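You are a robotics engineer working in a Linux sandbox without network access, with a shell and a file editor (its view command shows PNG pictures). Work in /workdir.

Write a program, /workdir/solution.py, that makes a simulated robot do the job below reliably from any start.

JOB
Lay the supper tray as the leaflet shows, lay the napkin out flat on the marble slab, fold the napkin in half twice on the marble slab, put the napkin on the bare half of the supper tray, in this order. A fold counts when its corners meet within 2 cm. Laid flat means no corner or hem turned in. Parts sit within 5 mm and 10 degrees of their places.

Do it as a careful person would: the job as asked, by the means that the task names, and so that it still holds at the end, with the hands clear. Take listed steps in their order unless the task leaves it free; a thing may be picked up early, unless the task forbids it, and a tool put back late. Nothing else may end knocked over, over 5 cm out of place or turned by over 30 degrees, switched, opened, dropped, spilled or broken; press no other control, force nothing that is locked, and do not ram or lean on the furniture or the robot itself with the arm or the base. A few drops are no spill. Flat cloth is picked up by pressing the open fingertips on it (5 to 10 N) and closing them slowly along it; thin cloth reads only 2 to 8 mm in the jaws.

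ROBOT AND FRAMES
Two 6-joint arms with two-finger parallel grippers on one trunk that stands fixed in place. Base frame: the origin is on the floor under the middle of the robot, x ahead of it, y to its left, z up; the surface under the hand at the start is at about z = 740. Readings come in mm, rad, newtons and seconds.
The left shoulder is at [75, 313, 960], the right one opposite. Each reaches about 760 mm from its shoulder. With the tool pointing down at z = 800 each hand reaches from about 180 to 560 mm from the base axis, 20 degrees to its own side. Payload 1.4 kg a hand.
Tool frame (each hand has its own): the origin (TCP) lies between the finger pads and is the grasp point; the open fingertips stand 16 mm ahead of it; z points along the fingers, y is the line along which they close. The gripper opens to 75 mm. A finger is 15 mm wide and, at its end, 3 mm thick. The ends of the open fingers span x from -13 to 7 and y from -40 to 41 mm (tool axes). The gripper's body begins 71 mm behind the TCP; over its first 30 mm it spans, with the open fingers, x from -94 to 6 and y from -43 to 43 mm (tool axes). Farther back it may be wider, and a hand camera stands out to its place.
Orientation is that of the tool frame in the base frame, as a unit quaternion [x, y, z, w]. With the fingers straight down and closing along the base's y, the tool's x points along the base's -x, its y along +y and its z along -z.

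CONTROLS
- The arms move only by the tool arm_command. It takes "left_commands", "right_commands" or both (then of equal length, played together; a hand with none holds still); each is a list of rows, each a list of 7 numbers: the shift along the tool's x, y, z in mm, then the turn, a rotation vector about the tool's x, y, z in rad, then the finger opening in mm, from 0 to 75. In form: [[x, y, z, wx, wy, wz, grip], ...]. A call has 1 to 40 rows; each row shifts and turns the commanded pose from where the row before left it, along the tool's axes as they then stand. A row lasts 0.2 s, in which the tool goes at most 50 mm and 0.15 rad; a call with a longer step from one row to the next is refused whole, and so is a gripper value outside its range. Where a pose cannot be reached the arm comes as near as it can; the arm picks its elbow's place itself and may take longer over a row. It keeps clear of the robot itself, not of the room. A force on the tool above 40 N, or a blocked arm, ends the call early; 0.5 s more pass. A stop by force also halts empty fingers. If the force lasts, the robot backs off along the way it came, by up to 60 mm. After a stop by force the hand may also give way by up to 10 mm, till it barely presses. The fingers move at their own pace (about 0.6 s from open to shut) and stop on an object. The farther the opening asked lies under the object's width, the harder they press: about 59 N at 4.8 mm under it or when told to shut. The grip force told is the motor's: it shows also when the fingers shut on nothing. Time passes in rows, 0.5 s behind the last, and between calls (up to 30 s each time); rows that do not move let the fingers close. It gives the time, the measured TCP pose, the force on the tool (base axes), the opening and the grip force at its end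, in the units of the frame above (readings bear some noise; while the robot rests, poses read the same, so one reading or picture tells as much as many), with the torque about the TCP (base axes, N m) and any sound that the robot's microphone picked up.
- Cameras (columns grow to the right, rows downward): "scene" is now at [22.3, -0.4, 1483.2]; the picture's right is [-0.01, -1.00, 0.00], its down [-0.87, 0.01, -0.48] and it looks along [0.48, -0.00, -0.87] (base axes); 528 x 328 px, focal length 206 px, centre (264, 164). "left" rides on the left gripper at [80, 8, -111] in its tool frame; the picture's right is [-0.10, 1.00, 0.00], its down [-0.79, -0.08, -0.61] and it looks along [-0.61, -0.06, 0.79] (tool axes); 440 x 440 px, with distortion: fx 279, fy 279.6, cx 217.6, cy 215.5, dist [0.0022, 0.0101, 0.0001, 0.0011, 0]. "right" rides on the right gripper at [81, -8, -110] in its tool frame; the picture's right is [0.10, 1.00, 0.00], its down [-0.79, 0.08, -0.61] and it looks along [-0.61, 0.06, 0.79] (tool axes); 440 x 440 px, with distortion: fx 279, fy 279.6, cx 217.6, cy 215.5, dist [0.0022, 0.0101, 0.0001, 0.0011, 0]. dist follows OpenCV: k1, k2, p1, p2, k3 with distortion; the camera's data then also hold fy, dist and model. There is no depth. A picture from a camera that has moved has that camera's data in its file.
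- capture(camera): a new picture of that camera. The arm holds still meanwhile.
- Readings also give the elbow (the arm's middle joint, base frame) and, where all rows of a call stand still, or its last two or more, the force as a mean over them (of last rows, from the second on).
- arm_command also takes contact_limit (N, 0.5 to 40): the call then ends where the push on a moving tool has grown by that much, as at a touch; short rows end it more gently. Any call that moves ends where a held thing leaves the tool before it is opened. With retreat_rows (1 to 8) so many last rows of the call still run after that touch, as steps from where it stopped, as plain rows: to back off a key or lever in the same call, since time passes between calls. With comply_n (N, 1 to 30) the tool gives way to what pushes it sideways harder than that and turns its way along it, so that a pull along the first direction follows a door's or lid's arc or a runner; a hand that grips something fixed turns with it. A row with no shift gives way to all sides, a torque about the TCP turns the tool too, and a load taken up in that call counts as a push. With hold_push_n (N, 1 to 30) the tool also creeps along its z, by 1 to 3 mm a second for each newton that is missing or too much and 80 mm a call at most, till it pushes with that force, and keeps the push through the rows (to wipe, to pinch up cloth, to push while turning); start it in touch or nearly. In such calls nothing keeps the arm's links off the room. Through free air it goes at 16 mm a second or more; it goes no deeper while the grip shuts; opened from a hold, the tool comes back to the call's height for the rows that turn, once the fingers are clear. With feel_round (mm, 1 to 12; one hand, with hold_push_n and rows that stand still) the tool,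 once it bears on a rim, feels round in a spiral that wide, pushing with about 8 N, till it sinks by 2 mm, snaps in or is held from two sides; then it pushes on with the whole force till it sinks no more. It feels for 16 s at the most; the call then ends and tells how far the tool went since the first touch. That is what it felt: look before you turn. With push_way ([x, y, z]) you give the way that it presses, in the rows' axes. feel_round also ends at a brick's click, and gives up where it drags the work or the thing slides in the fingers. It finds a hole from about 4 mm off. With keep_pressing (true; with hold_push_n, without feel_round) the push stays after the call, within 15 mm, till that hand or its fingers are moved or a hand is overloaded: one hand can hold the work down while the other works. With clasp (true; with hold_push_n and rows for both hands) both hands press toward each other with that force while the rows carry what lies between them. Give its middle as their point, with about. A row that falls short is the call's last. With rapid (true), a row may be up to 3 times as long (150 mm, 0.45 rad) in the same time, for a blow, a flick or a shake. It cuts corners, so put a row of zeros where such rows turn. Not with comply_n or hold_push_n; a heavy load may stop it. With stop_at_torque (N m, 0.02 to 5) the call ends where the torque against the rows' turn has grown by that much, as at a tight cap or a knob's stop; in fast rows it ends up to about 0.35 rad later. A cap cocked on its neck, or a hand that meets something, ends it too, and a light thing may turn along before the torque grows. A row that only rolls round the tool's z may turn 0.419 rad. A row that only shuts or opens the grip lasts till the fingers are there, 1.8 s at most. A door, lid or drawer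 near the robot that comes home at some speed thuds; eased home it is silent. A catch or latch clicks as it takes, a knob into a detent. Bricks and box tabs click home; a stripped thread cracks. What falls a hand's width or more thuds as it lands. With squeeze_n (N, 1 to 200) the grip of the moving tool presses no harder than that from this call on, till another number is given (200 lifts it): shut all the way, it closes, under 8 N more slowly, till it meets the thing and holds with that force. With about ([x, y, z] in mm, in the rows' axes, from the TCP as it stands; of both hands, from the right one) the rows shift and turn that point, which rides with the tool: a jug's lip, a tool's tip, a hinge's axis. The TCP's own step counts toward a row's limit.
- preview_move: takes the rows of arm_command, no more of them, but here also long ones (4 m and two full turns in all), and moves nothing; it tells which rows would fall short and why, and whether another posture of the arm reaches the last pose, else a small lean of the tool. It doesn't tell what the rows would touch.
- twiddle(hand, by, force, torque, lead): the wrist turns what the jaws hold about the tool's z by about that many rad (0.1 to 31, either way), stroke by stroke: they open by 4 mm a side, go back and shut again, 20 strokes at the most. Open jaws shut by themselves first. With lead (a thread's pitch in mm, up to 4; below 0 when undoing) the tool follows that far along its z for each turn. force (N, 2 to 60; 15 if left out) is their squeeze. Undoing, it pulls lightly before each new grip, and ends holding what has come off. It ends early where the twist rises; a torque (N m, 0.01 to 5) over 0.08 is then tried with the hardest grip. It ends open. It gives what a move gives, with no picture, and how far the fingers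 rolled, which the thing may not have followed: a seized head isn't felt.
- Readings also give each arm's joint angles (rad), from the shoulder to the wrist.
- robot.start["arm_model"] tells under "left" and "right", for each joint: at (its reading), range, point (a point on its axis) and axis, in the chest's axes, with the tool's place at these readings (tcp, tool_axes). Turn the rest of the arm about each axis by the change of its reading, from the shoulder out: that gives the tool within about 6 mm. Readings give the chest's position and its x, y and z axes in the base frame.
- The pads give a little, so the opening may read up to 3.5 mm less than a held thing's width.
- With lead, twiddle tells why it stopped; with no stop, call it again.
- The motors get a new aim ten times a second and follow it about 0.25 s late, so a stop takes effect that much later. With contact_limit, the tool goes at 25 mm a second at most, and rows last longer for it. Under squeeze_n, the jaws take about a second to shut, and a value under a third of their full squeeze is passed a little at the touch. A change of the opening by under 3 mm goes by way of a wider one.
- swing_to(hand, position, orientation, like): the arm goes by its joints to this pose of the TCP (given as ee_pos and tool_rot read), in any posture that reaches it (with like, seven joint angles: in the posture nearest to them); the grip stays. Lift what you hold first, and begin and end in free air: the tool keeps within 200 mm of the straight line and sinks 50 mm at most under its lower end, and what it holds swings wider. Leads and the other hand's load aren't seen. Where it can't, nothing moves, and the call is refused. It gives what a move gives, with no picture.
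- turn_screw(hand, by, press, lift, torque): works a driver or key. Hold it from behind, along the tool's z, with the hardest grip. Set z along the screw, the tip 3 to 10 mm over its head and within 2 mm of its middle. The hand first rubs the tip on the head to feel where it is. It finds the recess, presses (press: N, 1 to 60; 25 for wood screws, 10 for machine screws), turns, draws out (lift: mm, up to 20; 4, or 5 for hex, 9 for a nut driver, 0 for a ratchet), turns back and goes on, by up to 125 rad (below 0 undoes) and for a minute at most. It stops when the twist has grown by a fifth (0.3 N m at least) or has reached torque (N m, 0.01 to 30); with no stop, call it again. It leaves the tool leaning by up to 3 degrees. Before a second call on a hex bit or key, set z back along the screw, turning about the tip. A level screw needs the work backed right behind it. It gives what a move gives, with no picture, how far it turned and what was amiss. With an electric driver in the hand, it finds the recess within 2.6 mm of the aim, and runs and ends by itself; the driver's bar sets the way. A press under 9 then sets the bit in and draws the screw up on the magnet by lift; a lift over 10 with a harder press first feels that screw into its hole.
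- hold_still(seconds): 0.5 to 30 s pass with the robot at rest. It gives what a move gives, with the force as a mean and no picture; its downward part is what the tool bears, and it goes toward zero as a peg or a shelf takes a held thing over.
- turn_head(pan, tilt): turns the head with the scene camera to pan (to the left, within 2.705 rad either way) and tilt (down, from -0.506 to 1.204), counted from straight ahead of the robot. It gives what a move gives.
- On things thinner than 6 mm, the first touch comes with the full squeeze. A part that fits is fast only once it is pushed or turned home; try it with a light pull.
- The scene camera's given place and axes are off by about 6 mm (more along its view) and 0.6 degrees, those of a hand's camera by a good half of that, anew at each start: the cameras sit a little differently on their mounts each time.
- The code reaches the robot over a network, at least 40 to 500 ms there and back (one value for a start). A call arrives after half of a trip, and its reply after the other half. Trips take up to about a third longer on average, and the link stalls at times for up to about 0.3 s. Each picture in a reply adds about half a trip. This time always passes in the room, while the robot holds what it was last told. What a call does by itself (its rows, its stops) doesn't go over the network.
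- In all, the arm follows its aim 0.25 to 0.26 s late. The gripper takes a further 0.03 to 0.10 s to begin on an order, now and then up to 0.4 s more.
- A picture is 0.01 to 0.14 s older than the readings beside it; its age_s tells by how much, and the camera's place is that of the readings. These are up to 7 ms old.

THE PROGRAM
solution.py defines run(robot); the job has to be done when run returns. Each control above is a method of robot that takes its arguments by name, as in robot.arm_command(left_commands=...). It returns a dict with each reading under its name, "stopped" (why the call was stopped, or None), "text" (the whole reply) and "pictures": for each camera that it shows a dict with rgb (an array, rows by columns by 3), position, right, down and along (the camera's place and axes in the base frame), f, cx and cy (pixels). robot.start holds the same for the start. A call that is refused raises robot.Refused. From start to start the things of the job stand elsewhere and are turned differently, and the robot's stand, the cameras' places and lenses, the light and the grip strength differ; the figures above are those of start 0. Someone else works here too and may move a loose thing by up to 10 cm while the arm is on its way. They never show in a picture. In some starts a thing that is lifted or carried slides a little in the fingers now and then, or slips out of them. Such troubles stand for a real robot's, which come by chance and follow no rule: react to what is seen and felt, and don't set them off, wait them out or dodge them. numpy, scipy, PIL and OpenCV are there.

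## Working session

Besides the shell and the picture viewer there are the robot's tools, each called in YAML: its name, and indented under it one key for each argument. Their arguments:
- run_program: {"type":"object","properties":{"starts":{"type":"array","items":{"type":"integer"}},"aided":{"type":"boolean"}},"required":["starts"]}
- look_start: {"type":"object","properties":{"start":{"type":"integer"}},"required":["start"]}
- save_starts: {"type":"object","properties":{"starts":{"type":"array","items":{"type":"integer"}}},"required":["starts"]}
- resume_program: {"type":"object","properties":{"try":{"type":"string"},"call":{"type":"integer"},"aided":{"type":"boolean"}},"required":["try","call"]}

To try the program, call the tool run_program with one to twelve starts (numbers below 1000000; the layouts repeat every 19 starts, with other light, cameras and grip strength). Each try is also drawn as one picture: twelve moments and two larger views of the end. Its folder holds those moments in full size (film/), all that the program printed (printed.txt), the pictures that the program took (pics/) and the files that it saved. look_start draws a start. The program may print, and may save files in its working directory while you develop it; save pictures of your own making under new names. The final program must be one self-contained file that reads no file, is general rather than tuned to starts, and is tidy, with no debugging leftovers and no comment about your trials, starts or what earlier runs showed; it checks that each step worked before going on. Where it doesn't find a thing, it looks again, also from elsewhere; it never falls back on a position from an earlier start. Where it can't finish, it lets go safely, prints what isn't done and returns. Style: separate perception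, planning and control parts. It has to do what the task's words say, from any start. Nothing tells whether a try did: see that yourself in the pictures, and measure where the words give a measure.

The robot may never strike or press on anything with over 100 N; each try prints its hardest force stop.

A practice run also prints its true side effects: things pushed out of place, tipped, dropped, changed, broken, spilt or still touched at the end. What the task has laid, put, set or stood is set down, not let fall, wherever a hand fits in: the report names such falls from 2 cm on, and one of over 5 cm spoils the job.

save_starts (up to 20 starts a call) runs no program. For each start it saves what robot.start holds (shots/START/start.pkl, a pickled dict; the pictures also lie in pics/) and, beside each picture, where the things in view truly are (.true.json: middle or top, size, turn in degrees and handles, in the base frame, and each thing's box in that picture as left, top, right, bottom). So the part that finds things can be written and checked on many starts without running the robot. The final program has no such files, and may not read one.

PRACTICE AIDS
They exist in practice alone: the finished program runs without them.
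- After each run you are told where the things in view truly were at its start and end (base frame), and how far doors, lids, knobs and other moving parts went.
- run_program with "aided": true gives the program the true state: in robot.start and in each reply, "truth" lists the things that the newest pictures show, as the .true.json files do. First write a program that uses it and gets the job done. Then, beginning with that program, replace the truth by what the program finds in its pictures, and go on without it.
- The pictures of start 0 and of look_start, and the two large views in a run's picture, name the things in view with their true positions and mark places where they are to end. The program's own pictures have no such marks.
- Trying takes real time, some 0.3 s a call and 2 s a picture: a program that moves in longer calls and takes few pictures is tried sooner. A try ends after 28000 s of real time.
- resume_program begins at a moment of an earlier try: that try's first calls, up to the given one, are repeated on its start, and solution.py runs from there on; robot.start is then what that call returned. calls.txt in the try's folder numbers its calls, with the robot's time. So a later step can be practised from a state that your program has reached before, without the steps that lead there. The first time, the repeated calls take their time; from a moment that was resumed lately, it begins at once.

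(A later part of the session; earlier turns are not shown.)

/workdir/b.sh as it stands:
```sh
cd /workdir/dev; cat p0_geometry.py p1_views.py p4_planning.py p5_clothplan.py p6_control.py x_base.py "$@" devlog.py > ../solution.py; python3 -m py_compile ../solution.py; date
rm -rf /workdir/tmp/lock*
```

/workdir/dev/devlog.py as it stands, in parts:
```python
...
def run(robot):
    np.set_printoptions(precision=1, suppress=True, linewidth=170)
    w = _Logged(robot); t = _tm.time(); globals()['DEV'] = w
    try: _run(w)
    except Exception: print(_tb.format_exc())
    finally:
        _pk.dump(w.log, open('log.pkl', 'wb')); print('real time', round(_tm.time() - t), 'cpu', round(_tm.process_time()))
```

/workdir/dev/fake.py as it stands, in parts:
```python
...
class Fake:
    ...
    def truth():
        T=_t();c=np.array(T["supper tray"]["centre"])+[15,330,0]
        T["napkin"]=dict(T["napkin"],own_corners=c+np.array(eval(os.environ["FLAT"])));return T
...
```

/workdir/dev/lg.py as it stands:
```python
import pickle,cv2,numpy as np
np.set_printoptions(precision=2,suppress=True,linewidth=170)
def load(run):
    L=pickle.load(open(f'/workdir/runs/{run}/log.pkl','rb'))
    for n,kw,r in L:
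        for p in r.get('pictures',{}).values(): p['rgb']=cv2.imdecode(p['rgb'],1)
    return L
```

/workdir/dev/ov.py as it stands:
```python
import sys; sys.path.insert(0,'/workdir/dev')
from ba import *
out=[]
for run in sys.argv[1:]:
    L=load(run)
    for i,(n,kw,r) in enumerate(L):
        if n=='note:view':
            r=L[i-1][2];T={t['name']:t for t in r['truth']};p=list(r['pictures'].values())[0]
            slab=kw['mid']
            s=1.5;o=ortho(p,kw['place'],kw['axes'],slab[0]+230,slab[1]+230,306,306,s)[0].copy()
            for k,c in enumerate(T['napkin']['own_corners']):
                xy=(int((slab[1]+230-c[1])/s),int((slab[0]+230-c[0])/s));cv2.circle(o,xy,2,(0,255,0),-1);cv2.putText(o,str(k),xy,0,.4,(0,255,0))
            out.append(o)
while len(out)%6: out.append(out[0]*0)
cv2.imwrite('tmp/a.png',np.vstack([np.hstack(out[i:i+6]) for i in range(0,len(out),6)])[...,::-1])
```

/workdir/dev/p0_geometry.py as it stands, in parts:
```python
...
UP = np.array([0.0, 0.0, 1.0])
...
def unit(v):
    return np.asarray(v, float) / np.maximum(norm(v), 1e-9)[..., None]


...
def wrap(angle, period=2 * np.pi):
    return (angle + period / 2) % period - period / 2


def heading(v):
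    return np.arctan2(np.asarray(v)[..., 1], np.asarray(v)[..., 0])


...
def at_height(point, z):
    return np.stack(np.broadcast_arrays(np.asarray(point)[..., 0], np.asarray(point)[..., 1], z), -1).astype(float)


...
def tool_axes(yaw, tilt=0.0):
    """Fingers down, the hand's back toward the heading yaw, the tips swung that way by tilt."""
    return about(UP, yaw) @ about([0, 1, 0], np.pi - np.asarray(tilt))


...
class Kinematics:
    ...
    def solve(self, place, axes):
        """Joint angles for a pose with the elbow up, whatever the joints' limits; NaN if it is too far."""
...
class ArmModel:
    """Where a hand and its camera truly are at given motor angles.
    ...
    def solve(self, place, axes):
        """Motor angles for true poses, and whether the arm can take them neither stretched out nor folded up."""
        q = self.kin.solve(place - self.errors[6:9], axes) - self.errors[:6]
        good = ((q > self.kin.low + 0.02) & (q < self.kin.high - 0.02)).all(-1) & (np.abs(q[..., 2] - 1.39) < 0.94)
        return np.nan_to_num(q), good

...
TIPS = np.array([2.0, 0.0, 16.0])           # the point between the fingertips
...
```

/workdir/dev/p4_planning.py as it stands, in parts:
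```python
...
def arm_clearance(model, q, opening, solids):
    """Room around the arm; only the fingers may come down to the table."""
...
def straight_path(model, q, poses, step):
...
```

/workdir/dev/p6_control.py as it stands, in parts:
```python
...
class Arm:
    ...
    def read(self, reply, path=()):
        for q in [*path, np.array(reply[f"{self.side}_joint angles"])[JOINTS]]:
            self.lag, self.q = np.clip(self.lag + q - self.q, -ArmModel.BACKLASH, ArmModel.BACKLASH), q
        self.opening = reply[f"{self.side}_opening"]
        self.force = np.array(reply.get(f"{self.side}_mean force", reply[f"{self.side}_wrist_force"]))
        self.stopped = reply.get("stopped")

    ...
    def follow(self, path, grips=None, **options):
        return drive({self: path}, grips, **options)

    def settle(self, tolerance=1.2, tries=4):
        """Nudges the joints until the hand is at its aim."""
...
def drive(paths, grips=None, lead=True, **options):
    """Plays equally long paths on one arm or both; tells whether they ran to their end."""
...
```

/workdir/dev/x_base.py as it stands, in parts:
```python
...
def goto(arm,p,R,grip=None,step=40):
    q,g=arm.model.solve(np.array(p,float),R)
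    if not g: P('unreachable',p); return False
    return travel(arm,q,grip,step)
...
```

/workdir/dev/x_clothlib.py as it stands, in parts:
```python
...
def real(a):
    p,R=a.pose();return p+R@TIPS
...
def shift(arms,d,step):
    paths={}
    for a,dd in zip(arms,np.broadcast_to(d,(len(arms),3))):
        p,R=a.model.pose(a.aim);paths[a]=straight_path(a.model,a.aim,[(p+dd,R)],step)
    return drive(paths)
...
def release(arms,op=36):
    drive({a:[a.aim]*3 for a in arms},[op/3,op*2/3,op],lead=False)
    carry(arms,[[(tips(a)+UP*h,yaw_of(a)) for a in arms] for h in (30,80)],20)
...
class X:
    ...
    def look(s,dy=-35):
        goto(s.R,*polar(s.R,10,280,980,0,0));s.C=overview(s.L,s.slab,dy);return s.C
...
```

run_program:
  starts: [10,13,7,8,17,29,32,27,36,14]
  aided: true

```text
start 10: the program ran to its end; ended at 253 s after 131 calls; force stops 0; side effects: none; picture: runs/012_start10/film.png
truly, at the start (base frame, mm): pudding cup middle [523.0, 489.0, 767.0], turned -138.0 degrees; cream bottle middle [343.0, 545.0, 790.0], turned 62.0 degrees; cinnamon shaker middle [371.0, 628.0, 769.0], turned -80.0 degrees; pudding spoon middle [264.0, 494.0, 765.0], turned -99.0 degrees; napkin middle [332.0, 213.0, 758.0], its own corners [[353.0, 291.0, 741.0], [363.0, 166.0, 741.0], [297.0, 111.0, 741.0], [220.0, 259.0, 741.0]], 32% lying open; marble slab top [365.0, 230.0, 740.0], turned -90.0 degrees; bare half of the supper tray top [286.0, -100.0, 748.0], turned -90.0 degrees; supper tray middle [350.0, -100.0, 752.0], turned -90.0 degrees; serving board middle [357.0, 475.0, 750.0], turned -99.0 degrees
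truly, at the end (base frame, mm): pudding cup middle [523.0, 489.0, 767.0], turned -138.0 degrees; cream bottle middle [343.0, 545.0, 790.0], turned 62.0 degrees; cinnamon shaker middle [371.0, 628.0, 769.0], turned -80.0 degrees; napkin middle [458.0, 223.0, 744.0], its own corners [[538.0, 347.0, 744.0], [486.0, 347.0, 751.0], [466.0, 84.0, 750.0], [471.0, 78.0, 743.0]], 43% lying open; marble slab top [365.0, 230.0, 740.0], turned -90.0 degrees; bare half of the supper tray top [286.0, -100.0, 748.0], turned -90.0 degrees; supper tray middle [350.0, -100.0, 752.0], turned -90.0 degrees; daisy pitcher middle [425.0, -498.0, 800.0], turned -90.0 degrees; coaster middle [275.0, -495.0, 743.0], turned -90.0 degrees; serving board middle [357.0, 475.0, 750.0], turned -99.0 degrees; left lid clip middle [385.0, -610.0, 833.0], turned to 70.0 degrees (shut 0.0, open 70.0); supper tray leaflet middle [728.0, 152.0, 873.0], turned -103.0 degrees
truly, parts that move: left lid clip turns from 0 (shut) to 70 (open) degrees: 70 at the start, 70 to 70 on the way, 70 at the end
real time 573 cpu 7

start 13: the program ran to its end; ended at 268 s after 147 calls; force stops 0; side effects: none; picture: runs/012_start13/film.png
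truly, at the start (base frame, mm): pudding cup middle [396.0, 541.0, 777.0], turned 153.0 degrees; cream bottle middle [331.0, 447.0, 790.0], turned 67.0 degrees; cinnamon shaker middle [176.0, 541.0, 769.0], turned 83.0 degrees; pudding spoon middle [244.0, 503.0, 765.0], turned -87.0 degrees; napkin middle [332.0, 213.0, 758.0], its own corners [[353.0, 291.0, 741.0], [363.0, 166.0, 741.0], [297.0, 111.0, 741.0], [220.0, 259.0, 741.0]], 32% lying open; marble slab top [365.0, 230.0, 740.0], turned -90.0 degrees; bare half of the supper tray top [286.0, -100.0, 748.0], turned -90.0 degrees; supper tray middle [350.0, -100.0, 752.0], turned -90.0 degrees; serving board middle [339.0, 504.0, 750.0], turned -87.0 degrees; supper tray leaflet middle [689.0, 282.0, 873.0], turned -96.0 degrees
truly, at the end (base frame, mm): pudding cup middle [396.0, 541.0, 777.0], turned 153.0 degrees; cream bottle middle [331.0, 447.0, 790.0], turned 67.0 degrees; cinnamon shaker middle [176.0, 541.0, 769.0], turned 83.0 degrees; pudding spoon middle [244.0, 503.0, 765.0], turned -87.0 degrees; napkin middle [453.0, 230.0, 744.0], its own corners [[488.0, 370.0, 741.0], [448.0, 371.0, 746.0], [469.0, 91.0, 744.0], [494.0, 82.0, 741.0]], 42% lying open; marble slab top [365.0, 230.0, 740.0], turned -90.0 degrees; bare half of the supper tray top [286.0, -100.0, 748.0], turned -90.0 degrees; supper tray middle [350.0, -100.0, 752.0], turned -90.0 degrees; daisy pitcher middle [425.0, -498.0, 800.0], turned -90.0 degrees; coaster middle [275.0, -495.0, 743.0], turned -90.0 degrees; left lid clip middle [385.0, -610.0, 833.0], turned to 70.0 degrees (shut 0.0, open 70.0); serving board middle [339.0, 504.0, 750.0], turned -87.0 degrees; supper tray leaflet middle [689.0, 282.0, 873.0],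 turned -96.0 degrees
truly, parts that move: left lid clip turns from 0 (shut) to 70 (open) degrees: 70 at the start, 70 to 70 on the way, 70 at the end
real time 578 cpu 8

start 7: the program ran to its end; ended at 230 s after 122 calls; force stops 0; side effects: supper napkin is still touched; picture: runs/012_start7/film.png
truly, at the start (base frame, mm): pudding cup middle [439.0, 498.0, 777.0], turned -133.0 degrees; cream bottle middle [298.0, 679.0, 780.0], turned -99.0 degrees; cinnamon shaker middle [463.0, 596.0, 779.0], turned 175.0 degrees; pudding spoon middle [234.0, 567.0, 765.0], turned -92.0 degrees; napkin middle [332.0, 263.0, 758.0], its own corners [[353.0, 341.0, 741.0], [363.0, 216.0, 741.0], [296.0, 161.0, 741.0], [219.0, 309.0, 741.0]], 32% lying open; marble slab top [365.0, 280.0, 740.0], turned -90.0 degrees; bare half of the supper tray top [286.0, -50.0, 748.0], turned -90.0 degrees; supper tray middle [350.0, -50.0, 752.0], turned -90.0 degrees; serving board middle [328.0, 559.0, 750.0], turned -92.0 degrees
truly, at the end (base frame, mm): pudding cup middle [439.0, 498.0, 777.0], turned -133.0 degrees; cream bottle middle [298.0, 679.0, 780.0], turned -99.0 degrees; pudding spoon middle [234.0, 567.0, 765.0], turned -92.0 degrees; napkin middle [359.0, 293.0, 747.0], its own corners [[476.0, 331.0, 741.0], [490.0, 222.0, 741.0], [228.0, 169.0, 742.0], [217.0, 351.0, 741.0]], 61% lying open; marble slab top [365.0, 280.0, 740.0], turned -90.0 degrees; bare half of the supper tray top [286.0, -50.0, 748.0], turned -90.0 degrees; supper tray leaflet middle [689.0, 327.0, 873.0], turned -75.0 degrees; supper tray middle [350.0, -50.0, 752.0], turned -90.0 degrees; serving board middle [328.0, 559.0, 750.0], turned -92.0 degrees
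truly, parts that move: left lid clip turns from 0 (shut) to 70 (open) degrees: 70 at the start, 70 to 70 on the way, 70 at the end
Traceback (most recent call last):
  File "solution.py", line 912, in run
    try: _run(w)
         ~~~~^^^
  File "solution.py", line 885, in run
    x.two(1,2,v);x.lay();x.look()
    ~~~~~^^^^^^^
  File "solution.py", line 844, in two
    pinch(s.both,[at_height(C[i]+k*v[0]*way(u)-j*v[1]*way(u+np.pi/2),740) for i,j in zip((a,b),(1,-1))],d,v[3],weight=2)
    ~~~~~^^^^^^^^^^^^^^^^^^^^^^^^^^^^^^^^^^^^^^^^^^^^^^^^^^^^^^^^^^^^^^^^^^^^^^^^^^^^^^^^^^^^^^^^^^^^^^^^^^^^^^^^^^^^^^^
  File "solution.py", line 819, in pinch
    raise Trouble('no pinch')
<run_path>.Trouble: no pinch

real time 518 cpu 6

start 8: the program ran to its end; ended at 152 s after 83 calls; force stops 0; side effects: supper napkin is still touched; picture: runs/012_start8/film.png
truly, at the start (base frame, mm): pudding cup middle [359.0, 544.0, 767.0], turned 29.0 degrees; cinnamon shaker middle [448.0, 400.0, 779.0], turned -92.0 degrees; pudding spoon middle [258.0, 385.0, 765.0], turned -85.0 degrees; napkin middle [332.0, 113.0, 758.0], its own corners [[353.0, 191.0, 741.0], [363.0, 66.0, 741.0], [297.0, 11.0, 741.0], [220.0, 159.0, 741.0]], 32% lying open; bare half of the supper tray top [286.0, -200.0, 748.0], turned -90.0 degrees; supper tray middle [350.0, -200.0, 752.0], turned -90.0 degrees; serving board middle [352.0, 391.0, 750.0], turned -85.0 degrees
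truly, at the end (base frame, mm): pudding cup middle [359.0, 544.0, 767.0], turned 29.0 degrees; cinnamon shaker middle [448.0, 400.0, 779.0], turned -92.0 degrees; pudding spoon middle [258.0, 385.0, 765.0], turned -85.0 degrees; napkin middle [410.0, 161.0, 753.0], its own corners [[455.0, 251.0, 741.0], [420.0, 83.0, 741.0], [325.0, 18.0, 769.0], [328.0, 287.0, 741.0]], 45% lying open; marble slab top [365.0, 130.0, 740.0], turned -90.0 degrees; serving board middle [352.0, 391.0, 750.0], turned -85.0 degrees; supper tray middle [350.0, -200.0, 752.0], turned -90.0 degrees; supper tray leaflet middle [722.0, 110.0, 873.0], turned -109.0 degrees
truly, parts that move: left lid clip turns from 0 (shut) to 70 (open) degrees: 70 at the start, 70 to 70 on the way, 70 at the end
Traceback (most recent call last):
  File "solution.py", line 912, in run
    try: _run(w)
         ~~~~^^^
  File "solution.py", line 884, in run
    x.two(3,2);x.lay();x.look()
    ~~~~~^^^^^
  File "solution.py", line 844, in two
    pinch(s.both,[at_height(C[i]+k*v[0]*way(u)-j*v[1]*way(u+np.pi/2),740) for i,j in zip((a,b),(1,-1))],d,v[3],weight=2)
    ~~~~~^^^^^^^^^^^^^^^^^^^^^^^^^^^^^^^^^^^^^^^^^^^^^^^^^^^^^^^^^^^^^^^^^^^^^^^^^^^^^^^^^^^^^^^^^^^^^^^^^^^^^^^^^^^^^^^
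  File "solution.py", line 819, in pinch
    raise Trouble('no pinch')
<run_path>.Trouble: no pinch

real time 300 cpu 4

start 17: the program ran to its end; ended at 206 s after 111 calls; force stops 0; side effects: supper napkin is still touched; picture: runs/012_start17/film.png
truly, at the start (base frame, mm): pudding cup middle [427.0, 599.0, 767.0], turned -156.0 degrees; cream bottle middle [531.0, 471.0, 790.0], turned 18.0 degrees; cinnamon shaker middle [311.0, 361.0, 769.0], turned -157.0 degrees; pudding spoon middle [311.0, 491.0, 765.0], turned -91.0 degrees; napkin middle [382.0, 163.0, 758.0], its own corners [[403.0, 241.0, 741.0], [413.0, 116.0, 741.0], [347.0, 61.0, 741.0], [270.0, 209.0, 741.0]], 32% lying open; marble slab top [415.0, 180.0, 740.0], turned -90.0 degrees; bare half of the supper tray top [336.0, -150.0, 748.0], turned -90.0 degrees; supper tray middle [400.0, -150.0, 752.0], turned -90.0 degrees; serving board middle [406.0, 486.0, 750.0], turned -91.0 degrees; supper tray leaflet middle [751.0, 83.0, 873.0], turned -85.0 degrees
truly, at the end (base frame, mm): pudding cup middle [427.0, 599.0, 767.0], turned -156.0 degrees; cream bottle middle [531.0, 471.0, 790.0], turned 18.0 degrees; cinnamon shaker middle [311.0, 361.0, 769.0], turned -157.0 degrees; pudding spoon middle [311.0, 491.0, 765.0], turned -91.0 degrees; napkin middle [367.0, 179.0, 745.0], its own corners [[434.0, 301.0, 741.0], [523.0, 61.0, 741.0], [259.0, 33.0, 763.0], [229.0, 255.0, 750.0]], 80% lying open; marble slab top [415.0, 180.0, 740.0], turned -90.0 degrees; bare half of the supper tray top [336.0, -150.0, 748.0], turned -90.0 degrees; supper tray leaflet middle [751.0, 83.0, 873.0], turned -85.0 degrees; supper tray middle [400.0, -150.0, 752.0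], turned -90.0 degrees; serving board middle [406.0, 486.0, 750.0], turned -91.0 degrees
truly, parts that move: left lid clip turns from 0 (shut) to 70 (open) degrees: 70 at the start, 70 to 70 on the way, 70 at the end
Traceback (most recent call last):
  File "solution.py", line 912, in run
    try: _run(w)
         ~~~~^^^
  File "solution.py", line 885, in run
    x.two(1,2,v);x.lay();x.look()
    ~~~~~^^^^^^^
  File "solution.py", line 844, in two
    pinch(s.both,[at_height(C[i]+k*v[0]*way(u)-j*v[1]*way(u+np.pi/2),740) for i,j in zip((a,b),(1,-1))],d,v[3],weight=2)
    ~~~~~^^^^^^^^^^^^^^^^^^^^^^^^^^^^^^^^^^^^^^^^^^^^^^^^^^^^^^^^^^^^^^^^^^^^^^^^^^^^^^^^^^^^^^^^^^^^^^^^^^^^^^^^^^^^^^^
  File "solution.py", line 819, in pinch
    raise Trouble('no pinch')
<run_path>.Trouble: no pinch

real time 432 cpu 6

start 29: the program ran to its end; ended at 241 s after 116 calls; force stops 0; side effects: supper napkin is still touched; picture: runs/012_start29/film.png
truly, at the start (base frame, mm): pudding cup middle [522.0, 490.0, 767.0], turned -138.0 degrees; cream bottle middle [343.0, 545.0, 790.0], turned 62.0 degrees; cinnamon shaker middle [371.0, 628.0, 769.0], turned -80.0 degrees; pudding spoon middle [264.0, 494.0, 765.0], turned -99.0 degrees; napkin middle [332.0, 213.0, 758.0], its own corners [[353.0, 291.0, 741.0], [363.0, 166.0, 741.0], [297.0, 111.0, 741.0], [219.0, 259.0, 741.0]], 32% lying open; marble slab top [365.0, 230.0, 740.0], turned -90.0 degrees; bare half of the supper tray top [286.0, -100.0, 748.0], turned -90.0 degrees; supper tray middle [350.0, -100.0, 752.0], turned -90.0 degrees; serving board middle [357.0, 476.0, 750.0], turned -99.0 degrees
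truly, at the end (base frame, mm): pudding cup middle [522.0, 490.0, 767.0], turned -138.0 degrees; cream bottle middle [343.0, 545.0, 790.0], turned 62.0 degrees; pudding spoon middle [264.0, 494.0, 765.0], turned -99.0 degrees; napkin middle [347.0, 227.0, 746.0], its own corners [[406.0, 354.0, 741.0], [502.0, 111.0, 741.0], [227.0, 73.0, 750.0], [221.0, 276.0, 742.0]], 75% lying open; marble slab top [365.0, 230.0, 740.0], turned -90.0 degrees; bare half of the supper tray top [286.0, -100.0, 748.0], turned -90.0 degrees; supper tray middle [350.0, -100.0, 752.0], turned -90.0 degrees; supper tray leaflet middle [728.0, 152.0, 873.0], turned -103.0 degrees; serving board middle [357.0, 476.0, 750.0], turned -99.0 degrees
truly, parts that move: left lid clip turns from 0 (shut) to 70 (open) degrees: 70 at the start, 70 to 70 on the way, 70 at the end
Traceback (most recent call last):
  File "solution.py", line 912, in run
    try: _run(w)
         ~~~~^^^
  File "solution.py", line 885, in run
    x.two(1,2,v);x.lay();x.look()
    ~~~~~^^^^^^^
  File "solution.py", line 844, in two
    pinch(s.both,[at_height(C[i]+k*v[0]*way(u)-j*v[1]*way(u+np.pi/2),740) for i,j in zip((a,b),(1,-1))],d,v[3],weight=2)
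    ~~~~~^^^^^^^^^^^^^^^^^^^^^^^^^^^^^^^^^^^^^^^^^^^^^^^^^^^^^^^^^^^^^^^^^^^^^^^^^^^^^^^^^^^^^^^^^^^^^^^^^^^^^^^^^^^^^^^
  File "solution.py", line 819, in pinch
    raise Trouble('no pinch')
<run_path>.Trouble: no pinch

real time 483 cpu 6

start 32: the program ran to its end; ended at 219 s after 117 calls; force stops 0; side effects: supper napkin is still touched; picture: runs/012_start32/film.png
truly, at the start (base frame, mm): pudding cup middle [396.0, 541.0, 777.0], turned 153.0 degrees; cream bottle middle [331.0, 447.0, 790.0], turned 68.0 degrees; cinnamon shaker middle [176.0, 541.0, 769.0], turned 83.0 degrees; pudding spoon middle [244.0, 503.0, 765.0], turned -87.0 degrees; napkin middle [332.0, 213.0, 758.0], its own corners [[353.0, 291.0, 741.0], [363.0, 166.0, 741.0], [297.0, 111.0, 741.0], [219.0, 259.0, 741.0]], 32% lying open; marble slab top [365.0, 230.0, 740.0], turned -90.0 degrees; bare half of the supper tray top [286.0, -100.0, 748.0], turned -90.0 degrees; supper tray middle [350.0, -100.0, 752.0], turned -90.0 degrees; serving board middle [339.0, 504.0, 750.0], turned -87.0 degrees; supper tray leaflet middle [689.0, 282.0, 873.0], turned -96.0 degrees
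truly, at the end (base frame, mm): pudding cup middle [396.0, 541.0, 777.0], turned 153.0 degrees; cream bottle middle [331.0, 447.0, 790.0], turned 68.0 degrees; cinnamon shaker middle [176.0, 541.0, 769.0], turned 83.0 degrees; pudding spoon middle [244.0, 503.0, 765.0], turned -87.0 degrees; napkin middle [354.0, 230.0, 744.0], its own corners [[417.0, 334.0, 741.0], [503.0, 122.0, 742.0], [227.0, 82.0, 744.0], [249.0, 330.0, 741.0]], 78% lying open; marble slab top [365.0, 230.0, 740.0], turned -90.0 degrees; bare half of the supper tray top [286.0, -100.0, 748.0], turned -90.0 degrees; supper tray middle [350.0, -100.0, 752.0], turned -90.0 degrees; supper tray leaflet middle [689.0, 282.0, 873.0], turned -96.0 degrees; serving board middle [339.0, 504.0, 750.0], turned -87.0 degrees
truly, parts that move: left lid clip turns from 0 (shut) to 70 (open) degrees: 70 at the start, 70 to 70 on the way, 70 at the end
Traceback (most recent call last):
  File "solution.py", line 912, in run
    try: _run(w)
         ~~~~^^^
  File "solution.py", line 885, in run
    x.two(1,2,v);x.lay();x.look()
    ~~~~~^^^^^^^
  File "solution.py", line 844, in two
    pinch(s.both,[at_height(C[i]+k*v[0]*way(u)-j*v[1]*way(u+np.pi/2),740) for i,j in zip((a,b),(1,-1))],d,v[3],weight=2)
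    ~~~~~^^^^^^^^^^^^^^^^^^^^^^^^^^^^^^^^^^^^^^^^^^^^^^^^^^^^^^^^^^^^^^^^^^^^^^^^^^^^^^^^^^^^^^^^^^^^^^^^^^^^^^^^^^^^^^^
  File "solution.py", line 819, in pinch
    raise Trouble('no pinch')
<run_path>.Trouble: no pinch

real time 457 cpu 6

start 27: the program ran to its end; ended at 213 s after 118 calls; force stops 0; side effects: none; picture: runs/012_start27/film.png
truly, at the start (base frame, mm): pudding cup middle [359.0, 544.0, 767.0], turned 29.0 degrees; cinnamon shaker middle [448.0, 400.0, 779.0], turned -92.0 degrees; pudding spoon middle [258.0, 385.0, 765.0], turned -85.0 degrees; napkin middle [332.0, 113.0, 758.0], its own corners [[353.0, 191.0, 741.0], [363.0, 66.0, 741.0], [297.0, 11.0, 741.0], [220.0, 159.0, 741.0]], 32% lying open; marble slab top [365.0, 130.0, 740.0], turned -90.0 degrees; bare half of the supper tray top [286.0, -200.0, 748.0], turned -90.0 degrees; supper tray middle [350.0, -200.0, 752.0], turned -90.0 degrees; serving board middle [352.0, 391.0, 750.0], turned -85.0 degrees
truly, at the end (base frame, mm): pudding cup middle [359.0, 544.0, 767.0], turned 29.0 degrees; cream bottle middle [171.0, 486.0, 780.0], turned -167.0 degrees; cinnamon shaker middle [448.0, 400.0, 779.0], turned -92.0 degrees; pudding spoon middle [258.0, 385.0, 765.0], turned -85.0 degrees; napkin middle [364.0, 122.0, 744.0], its own corners [[473.0, 175.0, 741.0], [531.0, 15.0, 741.0], [242.0, -35.0, 746.0], [242.0, 236.0, 750.0]], 80% lying open; marble slab top [365.0, 130.0, 740.0], turned -90.0 degrees; bare half of the supper tray top [286.0, -200.0, 748.0], turned -90.0 degrees; supper tray middle [350.0, -200.0, 752.0], turned -90.0 degrees; supper tray leaflet middle [722.0, 110.0, 873.0], turned -109.0 degrees; serving board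 middle [352.0, 391.0, 750.0], turned -85.0 degrees
truly, parts that move: left lid clip turns from 0 (shut) to 70 (open) degrees: 70 at the start, 70 to 70 on the way, 70 at the end
Traceback (most recent call last):
  File "solution.py", line 912, in run
    try: _run(w)
         ~~~~^^^
  File "solution.py", line 885, in run
    x.two(1,2,v);x.lay();x.look()
    ~~~~~^^^^^^^
  File "solution.py", line 844, in two
    pinch(s.both,[at_height(C[i]+k*v[0]*way(u)-j*v[1]*way(u+np.pi/2),740) for i,j in zip((a,b),(1,-1))],d,v[3],weight=2)
    ~~~~~^^^^^^^^^^^^^^^^^^^^^^^^^^^^^^^^^^^^^^^^^^^^^^^^^^^^^^^^^^^^^^^^^^^^^^^^^^^^^^^^^^^^^^^^^^^^^^^^^^^^^^^^^^^^^^^
  File "solution.py", line 819, in pinch
    raise Trouble('no pinch')
<run_path>.Trouble: no pinch

real time 429 cpu 6

start 36: the program ran to its end; ended at 219 s after 111 calls; force stops 0; side effects: supper napkin is still touched; picture: runs/012_start36/film.png
truly, at the start (base frame, mm): pudding cup middle [427.0, 599.0, 767.0], turned -156.0 degrees; cream bottle middle [532.0, 470.0, 790.0], turned 18.0 degrees; cinnamon shaker middle [311.0, 361.0, 769.0], turned -157.0 degrees; pudding spoon middle [311.0, 491.0, 765.0], turned -91.0 degrees; napkin middle [382.0, 163.0, 758.0], its own corners [[403.0, 241.0, 741.0], [413.0, 116.0, 741.0], [347.0, 61.0, 741.0], [270.0, 209.0, 741.0]], 32% lying open; bare half of the supper tray top [336.0, -150.0, 748.0], turned -90.0 degrees; serving board middle [406.0, 486.0, 750.0], turned -91.0 degrees; supper tray middle [400.0, -150.0, 752.0], turned -90.0 degrees
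truly, at the end (base frame, mm): cream bottle middle [532.0, 470.0, 790.0], turned 18.0 degrees; cinnamon shaker middle [311.0, 361.0, 769.0], turned -157.0 degrees; pudding spoon middle [311.0, 491.0, 765.0], turned -91.0 degrees; napkin middle [376.0, 181.0, 744.0], its own corners [[456.0, 309.0, 741.0], [529.0, 65.0, 741.0], [242.0, 38.0, 763.0], [243.0, 248.0, 744.0]], 81% lying open; marble slab top [415.0, 180.0, 740.0], turned -90.0 degrees; bare half of the supper tray top [336.0, -150.0, 748.0], turned -90.0 degrees; supper tray middle [400.0, -150.0, 752.0], turned -90.0 degrees; supper tray leaflet middle [751.0, 83.0, 873.0], turned -85.0 degrees; serving board middle [406.0, 486.0, 750.0], turned -91.0 degrees
truly, parts that move: left lid clip turns from 0 (shut) to 70 (open) degrees: 70 at the start, 70 to 70 on the way, 70 at the end
Traceback (most recent call last):
  File "solution.py", line 912, in run
    try: _run(w)
         ~~~~^^^
  File "solution.py", line 885, in run
    x.two(1,2,v);x.lay();x.look()
    ~~~~~^^^^^^^
  File "solution.py", line 844, in two
    pinch(s.both,[at_height(C[i]+k*v[0]*way(u)-j*v[1]*way(u+np.pi/2),740) for i,j in zip((a,b),(1,-1))],d,v[3],weight=2)
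    ~~~~~^^^^^^^^^^^^^^^^^^^^^^^^^^^^^^^^^^^^^^^^^^^^^^^^^^^^^^^^^^^^^^^^^^^^^^^^^^^^^^^^^^^^^^^^^^^^^^^^^^^^^^^^^^^^^^^
  File "solution.py", line 819, in pinch
    raise Trouble('no pinch')
<run_path>.Trouble: no pinch

real time 479 cpu 6

start 14: the program ran to its end; ended at 138 s after 83 calls; force stops 0; side effects: supper napkin is still touched; picture: runs/012_start14/film.png
truly, at the start (base frame, mm): pudding cup middle [367.0, 590.0, 777.0], turned -175.0 degrees; cream bottle middle [495.0, 648.0, 759.0], turned 96.0 degrees; cinnamon shaker middle [503.0, 511.0, 769.0], turned -60.0 degrees; pudding spoon middle [217.0, 576.0, 765.0], turned -83.0 degrees; napkin middle [332.0, 263.0, 758.0], its own corners [[353.0, 341.0, 741.0], [363.0, 216.0, 741.0], [297.0, 161.0, 741.0], [220.0, 309.0, 741.0]], 32% lying open; marble slab top [365.0, 280.0, 740.0], turned -90.0 degrees; bare half of the supper tray top [286.0, -50.0, 748.0], turned -90.0 degrees; supper tray middle [350.0, -50.0, 752.0], turned -90.0 degrees; serving board middle [311.0, 584.0, 750.0], turned -83.0 degrees
truly, at the end (base frame, mm): pudding cup middle [367.0, 590.0, 777.0], turned -175.0 degrees; cream bottle middle [495.0, 648.0, 759.0], turned 96.0 degrees; cinnamon shaker middle [503.0, 511.0, 769.0], turned -60.0 degrees; pudding spoon middle [217.0, 576.0, 765.0], turned -83.0 degrees; napkin middle [421.0, 314.0, 753.0], its own corners [[483.0, 439.0, 743.0], [444.0, 242.0, 741.0], [342.0, 178.0, 761.0], [311.0, 394.0, 741.0]], 41% lying open; marble slab top [365.0, 280.0, 740.0], turned -90.0 degrees; bare half of the supper tray top [286.0, -50.0, 748.0], turned -90.0 degrees; supper tray middle [350.0, -50.0, 752.0], turned -90.0 degrees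; serving board middle [311.0, 584.0, 750.0], turned -83.0 degrees; supper tray leaflet middle [715.0, 303.0, 873.0], turned -84.0 degrees
truly, parts that move: left lid clip turns from 0 (shut) to 70 (open) degrees: 70 at the start, 70 to 70 on the way, 70 at the end
Traceback (most recent call last):
  File "solution.py", line 912, in run
    try: _run(w)
         ~~~~^^^
  File "solution.py", line 884, in run
    x.two(3,2);x.lay();x.look()
    ~~~~~^^^^^
  File "solution.py", line 844, in two
    pinch(s.both,[at_height(C[i]+k*v[0]*way(u)-j*v[1]*way(u+np.pi/2),740) for i,j in zip((a,b),(1,-1))],d,v[3],weight=2)
    ~~~~~^^^^^^^^^^^^^^^^^^^^^^^^^^^^^^^^^^^^^^^^^^^^^^^^^^^^^^^^^^^^^^^^^^^^^^^^^^^^^^^^^^^^^^^^^^^^^^^^^^^^^^^^^^^^^^^
  File "solution.py", line 819, in pinch
    raise Trouble('no pinch')
<run_path>.Trouble: no pinch

real time 272 cpu 4
```

```bash
cd /workdir; for r in runs/012_start*; do echo $r $(grep variant $r/out.txt) $(grep shut $r/out.txt | tail -n +2| cut -d' ' -f3-) $(grep -o "open': [0-9.]*" $r/out.txt | cut -d' ' -f2) $(grep -c False $r/out.txt); done
```

```text
runs/012_start10 40 variant (10, 12, 90, 36) [1.6, 1.6] [1.3, 0.0] [1.3, 1.3] [1.6, 1.9] 0.32 0.41 0.84 0.96 0.43 0
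runs/012_start13 40 variant (17, 12, 90, 26) [0.0, 1.4] [2.1, 1.4] [0.0, 1.4] [1.6, 1.4] [1.8, 0.0] [1.8, 1.0] 0.32 0.39 0.76 0.97 0.42 0
runs/012_start14 40 variant (21, 12, 90, 34) [0.0, 1.7] [0.0, 1.7] [0.0, 1.7] 0.32 0.37 0
runs/012_start17 40 variant (8, 18, 0, 26) [1.1, 1.5] [0.0, 1.5] [0.0, 1.5] [0.0, 1.5] 0.32 0.39 0.79 0
runs/012_start27 40 variant (8, 18, 0, 26) [1.6, 1.5] [0.0, 0.0] [0.0, 0.0] [0.0, 0.0] 0.32 0.37 0.75 0
runs/012_start29 40 variant (11, 11, 45, 22) [0.0, 1.4] [1.7, 1.4] [0.0, 1.4] [0.0, 1.4] [0.0, 1.4] 0.32 0.42 0.76 0
runs/012_start32 40 variant (17, 12, 90, 26) [0.0, 1.6] [1.6, 1.6] [1.6, 0.0] [1.6, 0.0] [1.6, 0.0] 0.32 0.4 0.78 0
runs/012_start36 40 variant (11, 11, 45, 22) [1.0, 2.2] [0.0, 1.4] [0.0, 1.4] [0.0, 1.4] 0.32 0.43 0.83 1
runs/012_start7 40 variant (21, 12, 90, 34) [0.0, 1.6] [0.0, 1.6] [1.8, 1.6] [1.8, 0.0] [1.8, 0.0] [1.8, 0.0] 0.32 0.37 0.62 0
runs/012_start8 40 variant (10, 12, 90, 36) [0.0, 1.5] [0.0, 1.5] [0.0, 1.5] 0.32 0.4 0
```

```bash
cd /workdir && python3 - <<'E'
s=open('dev/devlog.py').read()
s=s.replace("except Exception: print(_tb.format_exc())","except Exception as e: print('CRASH', repr(e)[:100]); print(_tb.format_exc(), file=open('out.txt', 'a'))")
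open('dev/devlog.py','w').write(s)
E
rm tmp/a.png; python3 dev/ov.py 012_start10 012_start13; grep -h "nap\|pressed" runs/012_start13/out.txt runs/012_start10/out.txt| cut -c1-100; python3 - <<'E'
import sys;sys.path.insert(0,'dev')
from lg import *
a=cv2.imread('tmp/a.png');t=[a[r*306:r*306+306,c*306:c*306+306] for r in(0,1) for c in range(6)]
rows=[]
for k,run in enumerate(('012_start10','012_start13')):
    L=load(run);P=[r['pictures']['left']['rgb'][...,::-1] for (n,kw,r),nx in zip(L,L[1:]) if n=='capture' and kw['camera']=='left' and nx[0]!='note:view'][-4:]
    P=[cv2.resize(p[40:346,60:366],(306,306)) for p in P]
    rows.append(np.hstack([P[0],P[1],t[3+5*k],P[2],P[3],t[4+5*k]]))
cv2.imwrite('tmp/a.png',np.vstack(rows))
E
```

```text
40 nap [ -12.   61.    1.   -2.  -64.    1.  -68. -119.    1. -145.   29.    1.] {'corners': [[205.0
47 pressed left yaw -75.0 tilt -0.0 [-2.7  0.  -2.2] [-3.8 -1.8  6.8]
55 nap [  84.  123.    1.   87.  -34.    1.    4. -117.    9.  -52.   78.   10.] {'corners': [[309.0
65 pressed left yaw -30.0 tilt -1.0 [-3.1 -0.2 -1.7] [-0.4 -1.4  6.4]
65 pressed right yaw 60.0 tilt 36.0 [4.3 3.8 2.8] [-2.3 -3.   2.3]
73 pressed left yaw -30.0 tilt -1.0 [-4.  1. -2.] [-3.6  0.1  6.3]
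87 nap [  97.   66.    1.  145. -110.    1. -138. -144.   12. -148.   66.    9.] {'corners': [[210.0
98 pressed left yaw 22.0 tilt 7.0 [ 1.5 -0.8  0.1] [-7.   2.3  2.5]
98 pressed right yaw -7.0 tilt -7.0 [ 1.1 -1.   0.8] [-1.8 -4.2  3.5]
106 pressed left yaw 22.0 tilt 7.0 [-0.6  0.4 -1.4] [-1.5  0.7  4.1]
118 nap [ 118.  142.    2. -165.   98.   19. -128. -185.    1.  146. -141.    4.] {'corners': [[200.
129 pressed left yaw 52.0 tilt -23.0 [-5.6 -4.4  1.7] [-1.3  0.6  8.5]
129 pressed right yaw -262.0 tilt 1.0 [0.5 2.6 0.1] [-0.1 -1.3  5.8]
137 pressed right yaw -262.0 tilt 0.0 [ 0.6  0.8 -0.3] [-1.7 -2.3  3.6]
147 nap [ 123.  140.    1.   83.  141.    6.  104. -139.    4.  129. -148.    1.] {'corners': [[373.
40 nap [ -12.   61.    1.   -2.  -64.    1.  -68. -119.    1. -145.   29.    1.] {'corners': [[205.0
47 pressed left yaw -75.0 tilt -0.0 [-0.   0.2 -2.1] [-3.7 -0.4  6.3]
55 nap [ 109.  145.   10.   86.  -38.    1.    2. -118.    8.  -43.  114.    1.] {'corners': [[359.0
66 pressed left yaw -30.0 tilt -0.0 [-2.4 -0.3 -2.7] [-2.9 -0.9  6.9]
66 pressed right yaw 53.0 tilt 21.0 [-0.2  2.1  0.6] [-2.4 -2.8  3.2]
80 nap [  54.  109.    1.  148. -138.    1. -140. -164.   11. -148.   98.    1.] {'corners': [[205.0
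91 pressed left yaw 23.0 tilt 7.0 [-0.4  0.8 -0.7] [-6.4  1.5  3.4]
91 pressed right yaw -7.0 tilt -7.0 [ 1.7 -0.7  0.1] [ 0.4 -0.3  3.9]
101 pressed right yaw -8.0 tilt -7.0 [1.1 0.  4.1] [-1.  -0.9  0.7]
113 nap [ 139.  117.    5. -139.   96.   12. -147. -180.    2.  116. -147.    0.] {'corners': [[226.
121 pressed left yaw 53.0 tilt -23.0 [-5.2 -3.8  2.2] [1.1 1.1 9.6]
121 pressed right yaw -270.0 tilt 0.0 [-1.7 -0.6 -0.3] [-1.4 -0.8  4.8]
131 nap [ 173.  117.    4.  121.  117.   11.  101. -146.   10.  106. -152.    3.] {'corners': [[374.
```

View /workdir/tmp/a.png

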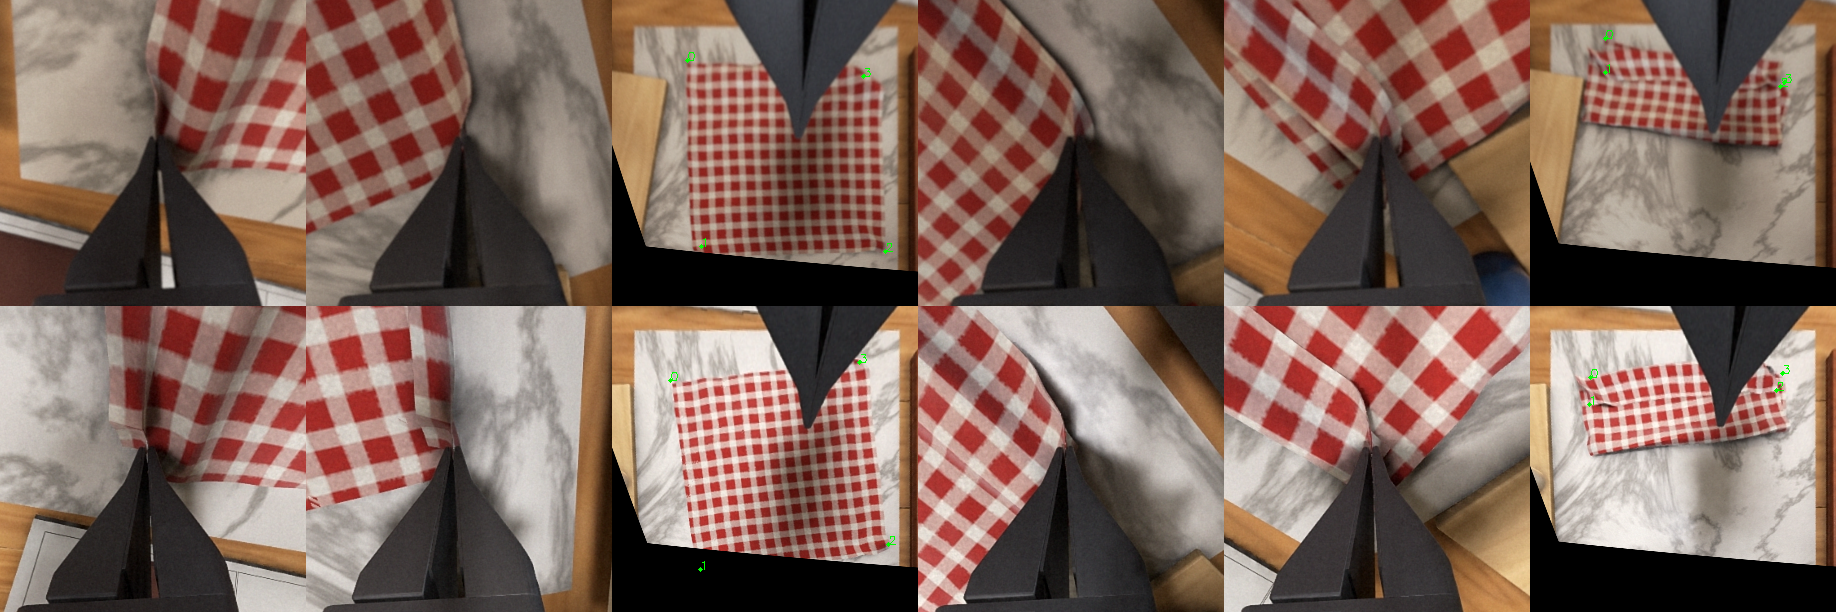

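```bash
cd /workdir
cat > dev/x_pin.py <<'E'

def run(robot):
    x=X(robot,'012_start10');L=x.L;rng=np.random.default_rng(0)
    V=[(inner,op,dep,rows) for inner in (14,22,30,40,50) for op,dep,rows in ((inner+12,7,10),(inner+12,14,10))]*3
    for n,(inner,op,dep,rows) in enumerate(V):
        C=np.array(truth()['napkin']['own_corners'])
        a,b=((0,3),(3,0),(3,0))[n//10];e=unit(at_height(C[b]-C[a],0));w=np.cross(UP,e);w*=np.sign((C.mean(0)-C[a])@w)
        p=at_height(C[a]+(12 if n<20 else 24)*e+(inner-op/2)*w,740)
        R=tool_axes(wrap(heading(e)+np.pi/2,np.pi)-np.pi/2);hov=p+UP*12-R@TIPS
        if n%10==0: goto(L,hov+UP*70,R,op)
        L.follow(straight_path(L.model,L.aim,[(hov,R)],15),op);L.settle(1.5,2)
        shift([L],-UP*(12+dep),8);t=real(L);f=L.force
        rel=lambda:(lambda d:np.array([d@w,d@e,d[2]]))(np.array(truth()['napkin']['own_corners'][a])-real(L))
        r0=rel()
        drive({L:[L.aim]*(rows+1)},np.linspace(op,0,rows)[1:],lead=False);o1=L.opening;r1=rel()
        shift([L],UP*(15+dep),10);o2=L.opening;r2=rel()
        shift([L],-UP*9,10);drive({L:[L.aim]*2},op,lead=False);shift([L],UP*30,15)
        P(n,(inner,op,dep),'z',round(t[2]-740,1),'f',f[2],r0,o1,r1,o2,r2,truth()['napkin']['own_corners'][a][2],truth()['napkin']['lies_open'])
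    x.look()
E
sh b.sh x_clothlib.py x_pin.py
```

```text
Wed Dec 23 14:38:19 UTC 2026
```

resume_program:
  try: "012_start10"
  call: 113
  aided: true

```text
start 10: the program ran to its end; ended at 430 s after 113 calls; force stops 0; side effects: none; picture: runs/013_start10/film.png
truly, at the start (base frame, mm): pudding cup middle [523.0, 489.0, 767.0], turned -138.0 degrees; cream bottle middle [343.0, 545.0, 790.0], turned 62.0 degrees; cinnamon shaker middle [371.0, 628.0, 769.0], turned -80.0 degrees; pudding spoon middle [264.0, 494.0, 765.0], turned -99.0 degrees; napkin middle [332.0, 213.0, 758.0], its own corners [[353.0, 291.0, 741.0], [363.0, 166.0, 741.0], [297.0, 111.0, 741.0], [220.0, 259.0, 741.0]], 32% lying open; marble slab top [365.0, 230.0, 740.0], turned -90.0 degrees; bare half of the supper tray top [286.0, -100.0, 748.0], turned -90.0 degrees; supper tray middle [350.0, -100.0, 752.0], turned -90.0 degrees; serving board middle [357.0, 475.0, 750.0], turned -99.0 degrees
truly, at the end (base frame, mm): pudding cup middle [523.0, 489.0, 767.0], turned -138.0 degrees; cream bottle middle [343.0, 545.0, 790.0], turned 62.0 degrees; cinnamon shaker middle [371.0, 628.0, 769.0], turned -80.0 degrees; pudding spoon middle [264.0, 494.0, 765.0], turned -99.0 degrees; napkin middle [456.0, 223.0, 743.0], its own corners [[605.0, 324.0, 745.0], [368.0, 381.0, 752.0], [281.0, 111.0, 741.0], [553.0, 88.0, 747.0]], 89% lying open; marble slab top [365.0, 230.0, 740.0], turned -90.0 degrees; bare half of the supper tray top [286.0, -100.0, 748.0], turned -90.0 degrees; supper tray leaflet middle [728.0, 152.0, 873.0], turned -103.0 degrees; supper tray middle [350.0, -100.0, 752.0], turned -90.0 degrees; daisy pitcher middle [425.0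, -498.0, 800.0], turned -90.0 degrees; coaster middle [275.0, -495.0, 743.0], turned -90.0 degrees; left lid clip middle [385.0, -610.0, 833.0], turned to 70.0 degrees (shut 0.0, open 70.0); serving board middle [357.0, 475.0, 750.0], turned -99.0 degrees
truly, parts that move: left lid clip turns from 0 (shut) to 70 (open) degrees: 70 at the start, 70 to 70 on the way, 70 at the end
CRASH Trouble('a straight move is out of reach')
real time 412 cpu 1
```

```bash
cd /workdir; cat runs/$(ls -t runs | head -1)/out.txt | cut -c1-150
```

```text
11 0 (14, 26, 7) z -1.3 f 4.0 [ -0.9 -14.5   3.3] 1.6 [-0.6 -8.  15.1] 1.6 [-0.1 -7.9 14.6] 755.0 0.95
20 1 (14, 26, 14) z -3.2 f 6.1 [  0.  -12.4  15.2] 1.6 [-1.6 -9.3 18.1] 1.6 [-0.4 -9.9 15.4] 755.0 0.95
29 2 (22, 34, 7) z -1.6 f 4.1 [ -4.7 -11.1  14.6] 1.6 [-1.6 -9.7 14.6] 1.6 [ 0.  -9.4 12.9] 753.0 0.95
39 3 (22, 34, 14) z -2.5 f 6.3 [ -5.3 -10.5  15.5] 7.0 [-2.2 -8.7 17.2] 1.6 [-0.1 -9.3 16.4] 753.0 0.94
48 4 (30, 42, 7) z -1.0 f 3.0 [ -9.6 -11.8  14. ] 1.9 [ -0.7 -10.2  11. ] 1.9 [  0.  -10.   10.1] 754.0 0.91
57 5 (30, 42, 14) z -2.6 f 5.0 [-10.3 -12.4  16.6] 1.9 [ -0.9 -13.9  11.1] 1.9 [ -1.8 -12.5   8.7] 754.0 0.89
66 6 (40, 52, 7) z -1.2 f 2.5 [-14.7 -12.4  15.2] 3.2 [ -0.6 -10.3  15.7] 2.9 [ -0.2 -10.2  14.1] 754.0 0.89
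75 7 (40, 52, 14) z -2.8 f 5.2 [-13.4 -10.2  16.8] 2.2 [ -1.5 -11.7  25.5] 2.2 [ -1.7 -11.7  22.1] 750.0 0.88
84 8 (50, 62, 7) z -1.4 f 3.3 [-18.8  -9.8  11.4] 2.2 [ -2.1 -18.4  18.4] 2.2 [ -2.1 -18.2  15.8] 756.0 0.87
93 9 (50, 62, 14) z -2.4 f 5.9 [-17.3 -12.9  18.4] 2.6 [ -0.9 -11.   27.2] 2.6 [ -0.8 -11.8  25. ] 749.0 0.85
103 10 (14, 26, 7) z -0.3 f 2.1 [ -0.  -11.3   0.3] 1.9 [ -1.9 -12.4  -0.6] 1.9 [-13.2 -10.5  -2.3] 745.0 0.87
113 11 (14, 26, 14) z -1.5 f 5.4 [ -8.9 -12.6   2.5] 9.3 [-13.8  -4.5   0.8] 1.6 [-16.4 -11.2  -4.6] 747.0 0.89
Traceback (most recent call last):
  File "solution.py", line 921, in run
    try: _run(w)
         ~~~~^^^
  File "solution.py", line 887, in run
    L.follow(straight_path(L.model,L.aim,[(hov,R)],15),op);L.settle(1.5,2)
             ~~~~~~~~~~~~~^^^^^^^^^^^^^^^^^^^^^^^^^^^^
  File "solution.py", line 500, in straight_path
    raise Trouble("a straight move is out of reach")
<run_path>.Trouble: a straight move is out of reach
```

```bash
cd /workdir
cat > tmp/t.py <<'E'
import sys,pickle,numpy as np
sys.path.insert(0,'/workdir');sys.path.insert(0,'/workdir/dev');from solution import *
from lg import load
c=[l for l in load('012_start10') if not l[0].startswith('note')]
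for i in (113,131): print([t for t in c[i][2]['truth'] if t['name']=='napkin'])
st=c[0][2]
L,R=ArmModel(st,'left'),ArmModel(st,'right')
def show(m,xs,ys,yaws):
    tl=np.array([0,-7,7,-14,14,-21,21,-28,28,35,42,49])
    print('     ',' '.join('%7d'%y for y in ys))
    for x in xs:
        o=''
        for y in ys:
            for yaw in yaws:
                A=tool_axes(np.radians(yaw+0*tl),np.radians(tl))[:,None]
                q,g=m.solve(np.array([x,y,740])+np.outer([50,0,-14],UP)-A@TIPS,A)
                ok=g.all(1)&(arm_clearance(m,q[:,:2],36,[]).min(1)>3)
                o+='%4d'%tl[ok.argmax()] if ok.any() else '   .'
        print(x,' ',o)
show(L,range(230,300,15),range(450,180,-40),(90,-90))
show(R,range(230,560,40),range(200,-60,-40),(90,0))
E
python3 tmp/t.py
```

```text
[{'name': 'napkin', 'centre': [363.0, 198.0, 742.0], 'corners': [[226.0, 336.0, 742.0], [218.0, 50.0, 742.0], [474.0, 63.0, 742.0], [504.0, 347.0, 745.0]], 'top_z': 756.0, 'own_corners': [[504.0, 347.0, 745.0], [226.0, 326.0, 752.0], [218.0, 50.0, 742.0], [481.0, 83.0, 740.0]], 'lies_open': 0.96}]
[{'name': 'napkin', 'centre': [458.0, 223.0, 744.0], 'corners': [[374.0, 86.0, 743.0], [498.0, 83.0, 753.0], [538.0, 347.0, 744.0], [415.0, 380.0, 746.0]], 'top_z': 764.0, 'own_corners': [[538.0, 347.0, 744.0], [486.0, 347.0, 751.0], [466.0, 84.0, 750.0], [471.0, 78.0, 743.0]], 'lies_open': 0.43}]
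          450     410     370     330     290     250     210
230     -7   . -21   . -28   .   .   .   .   .   .   .   . -21
245     -7   . -14   . -28   .   .   .   .   .   . -28   . -21
260      0   . -14   . -21   .   .   .   .   .   . -28   . -14
275      0   .  -7   . -21   . -28   .   .   .   . -21   . -14
290      0   .  -7   . -14   . -21   .   . -28   . -21   .  -7
          200     160     120      80      40       0     -40
230     14   .   7  -7   0  -7   0  -7   0  -7   0  -7   0  -7
270     21   .   7   .   0   0   0   0   0   0   0   0   0   0
310     21   .  14  14   7   0   0   0   0   0   0   0   0   0
350     28  35  21  21   7   7   0   0   0   0   0   0   0   0
390     35  42  28  28  14  14   7   7   0   0   0   0   0   0
430     42  49  35  35  21  28  14  14   7   7   0   0   0   0
470     49   .  42  42  35  35  28  21  14  14   7   7   0   0
510      .   .  49   .  42  42  35  35  28  21  21  21  14  14
550      .   .   .   .   .  49  49  42  42  35  35  28  28  21
```

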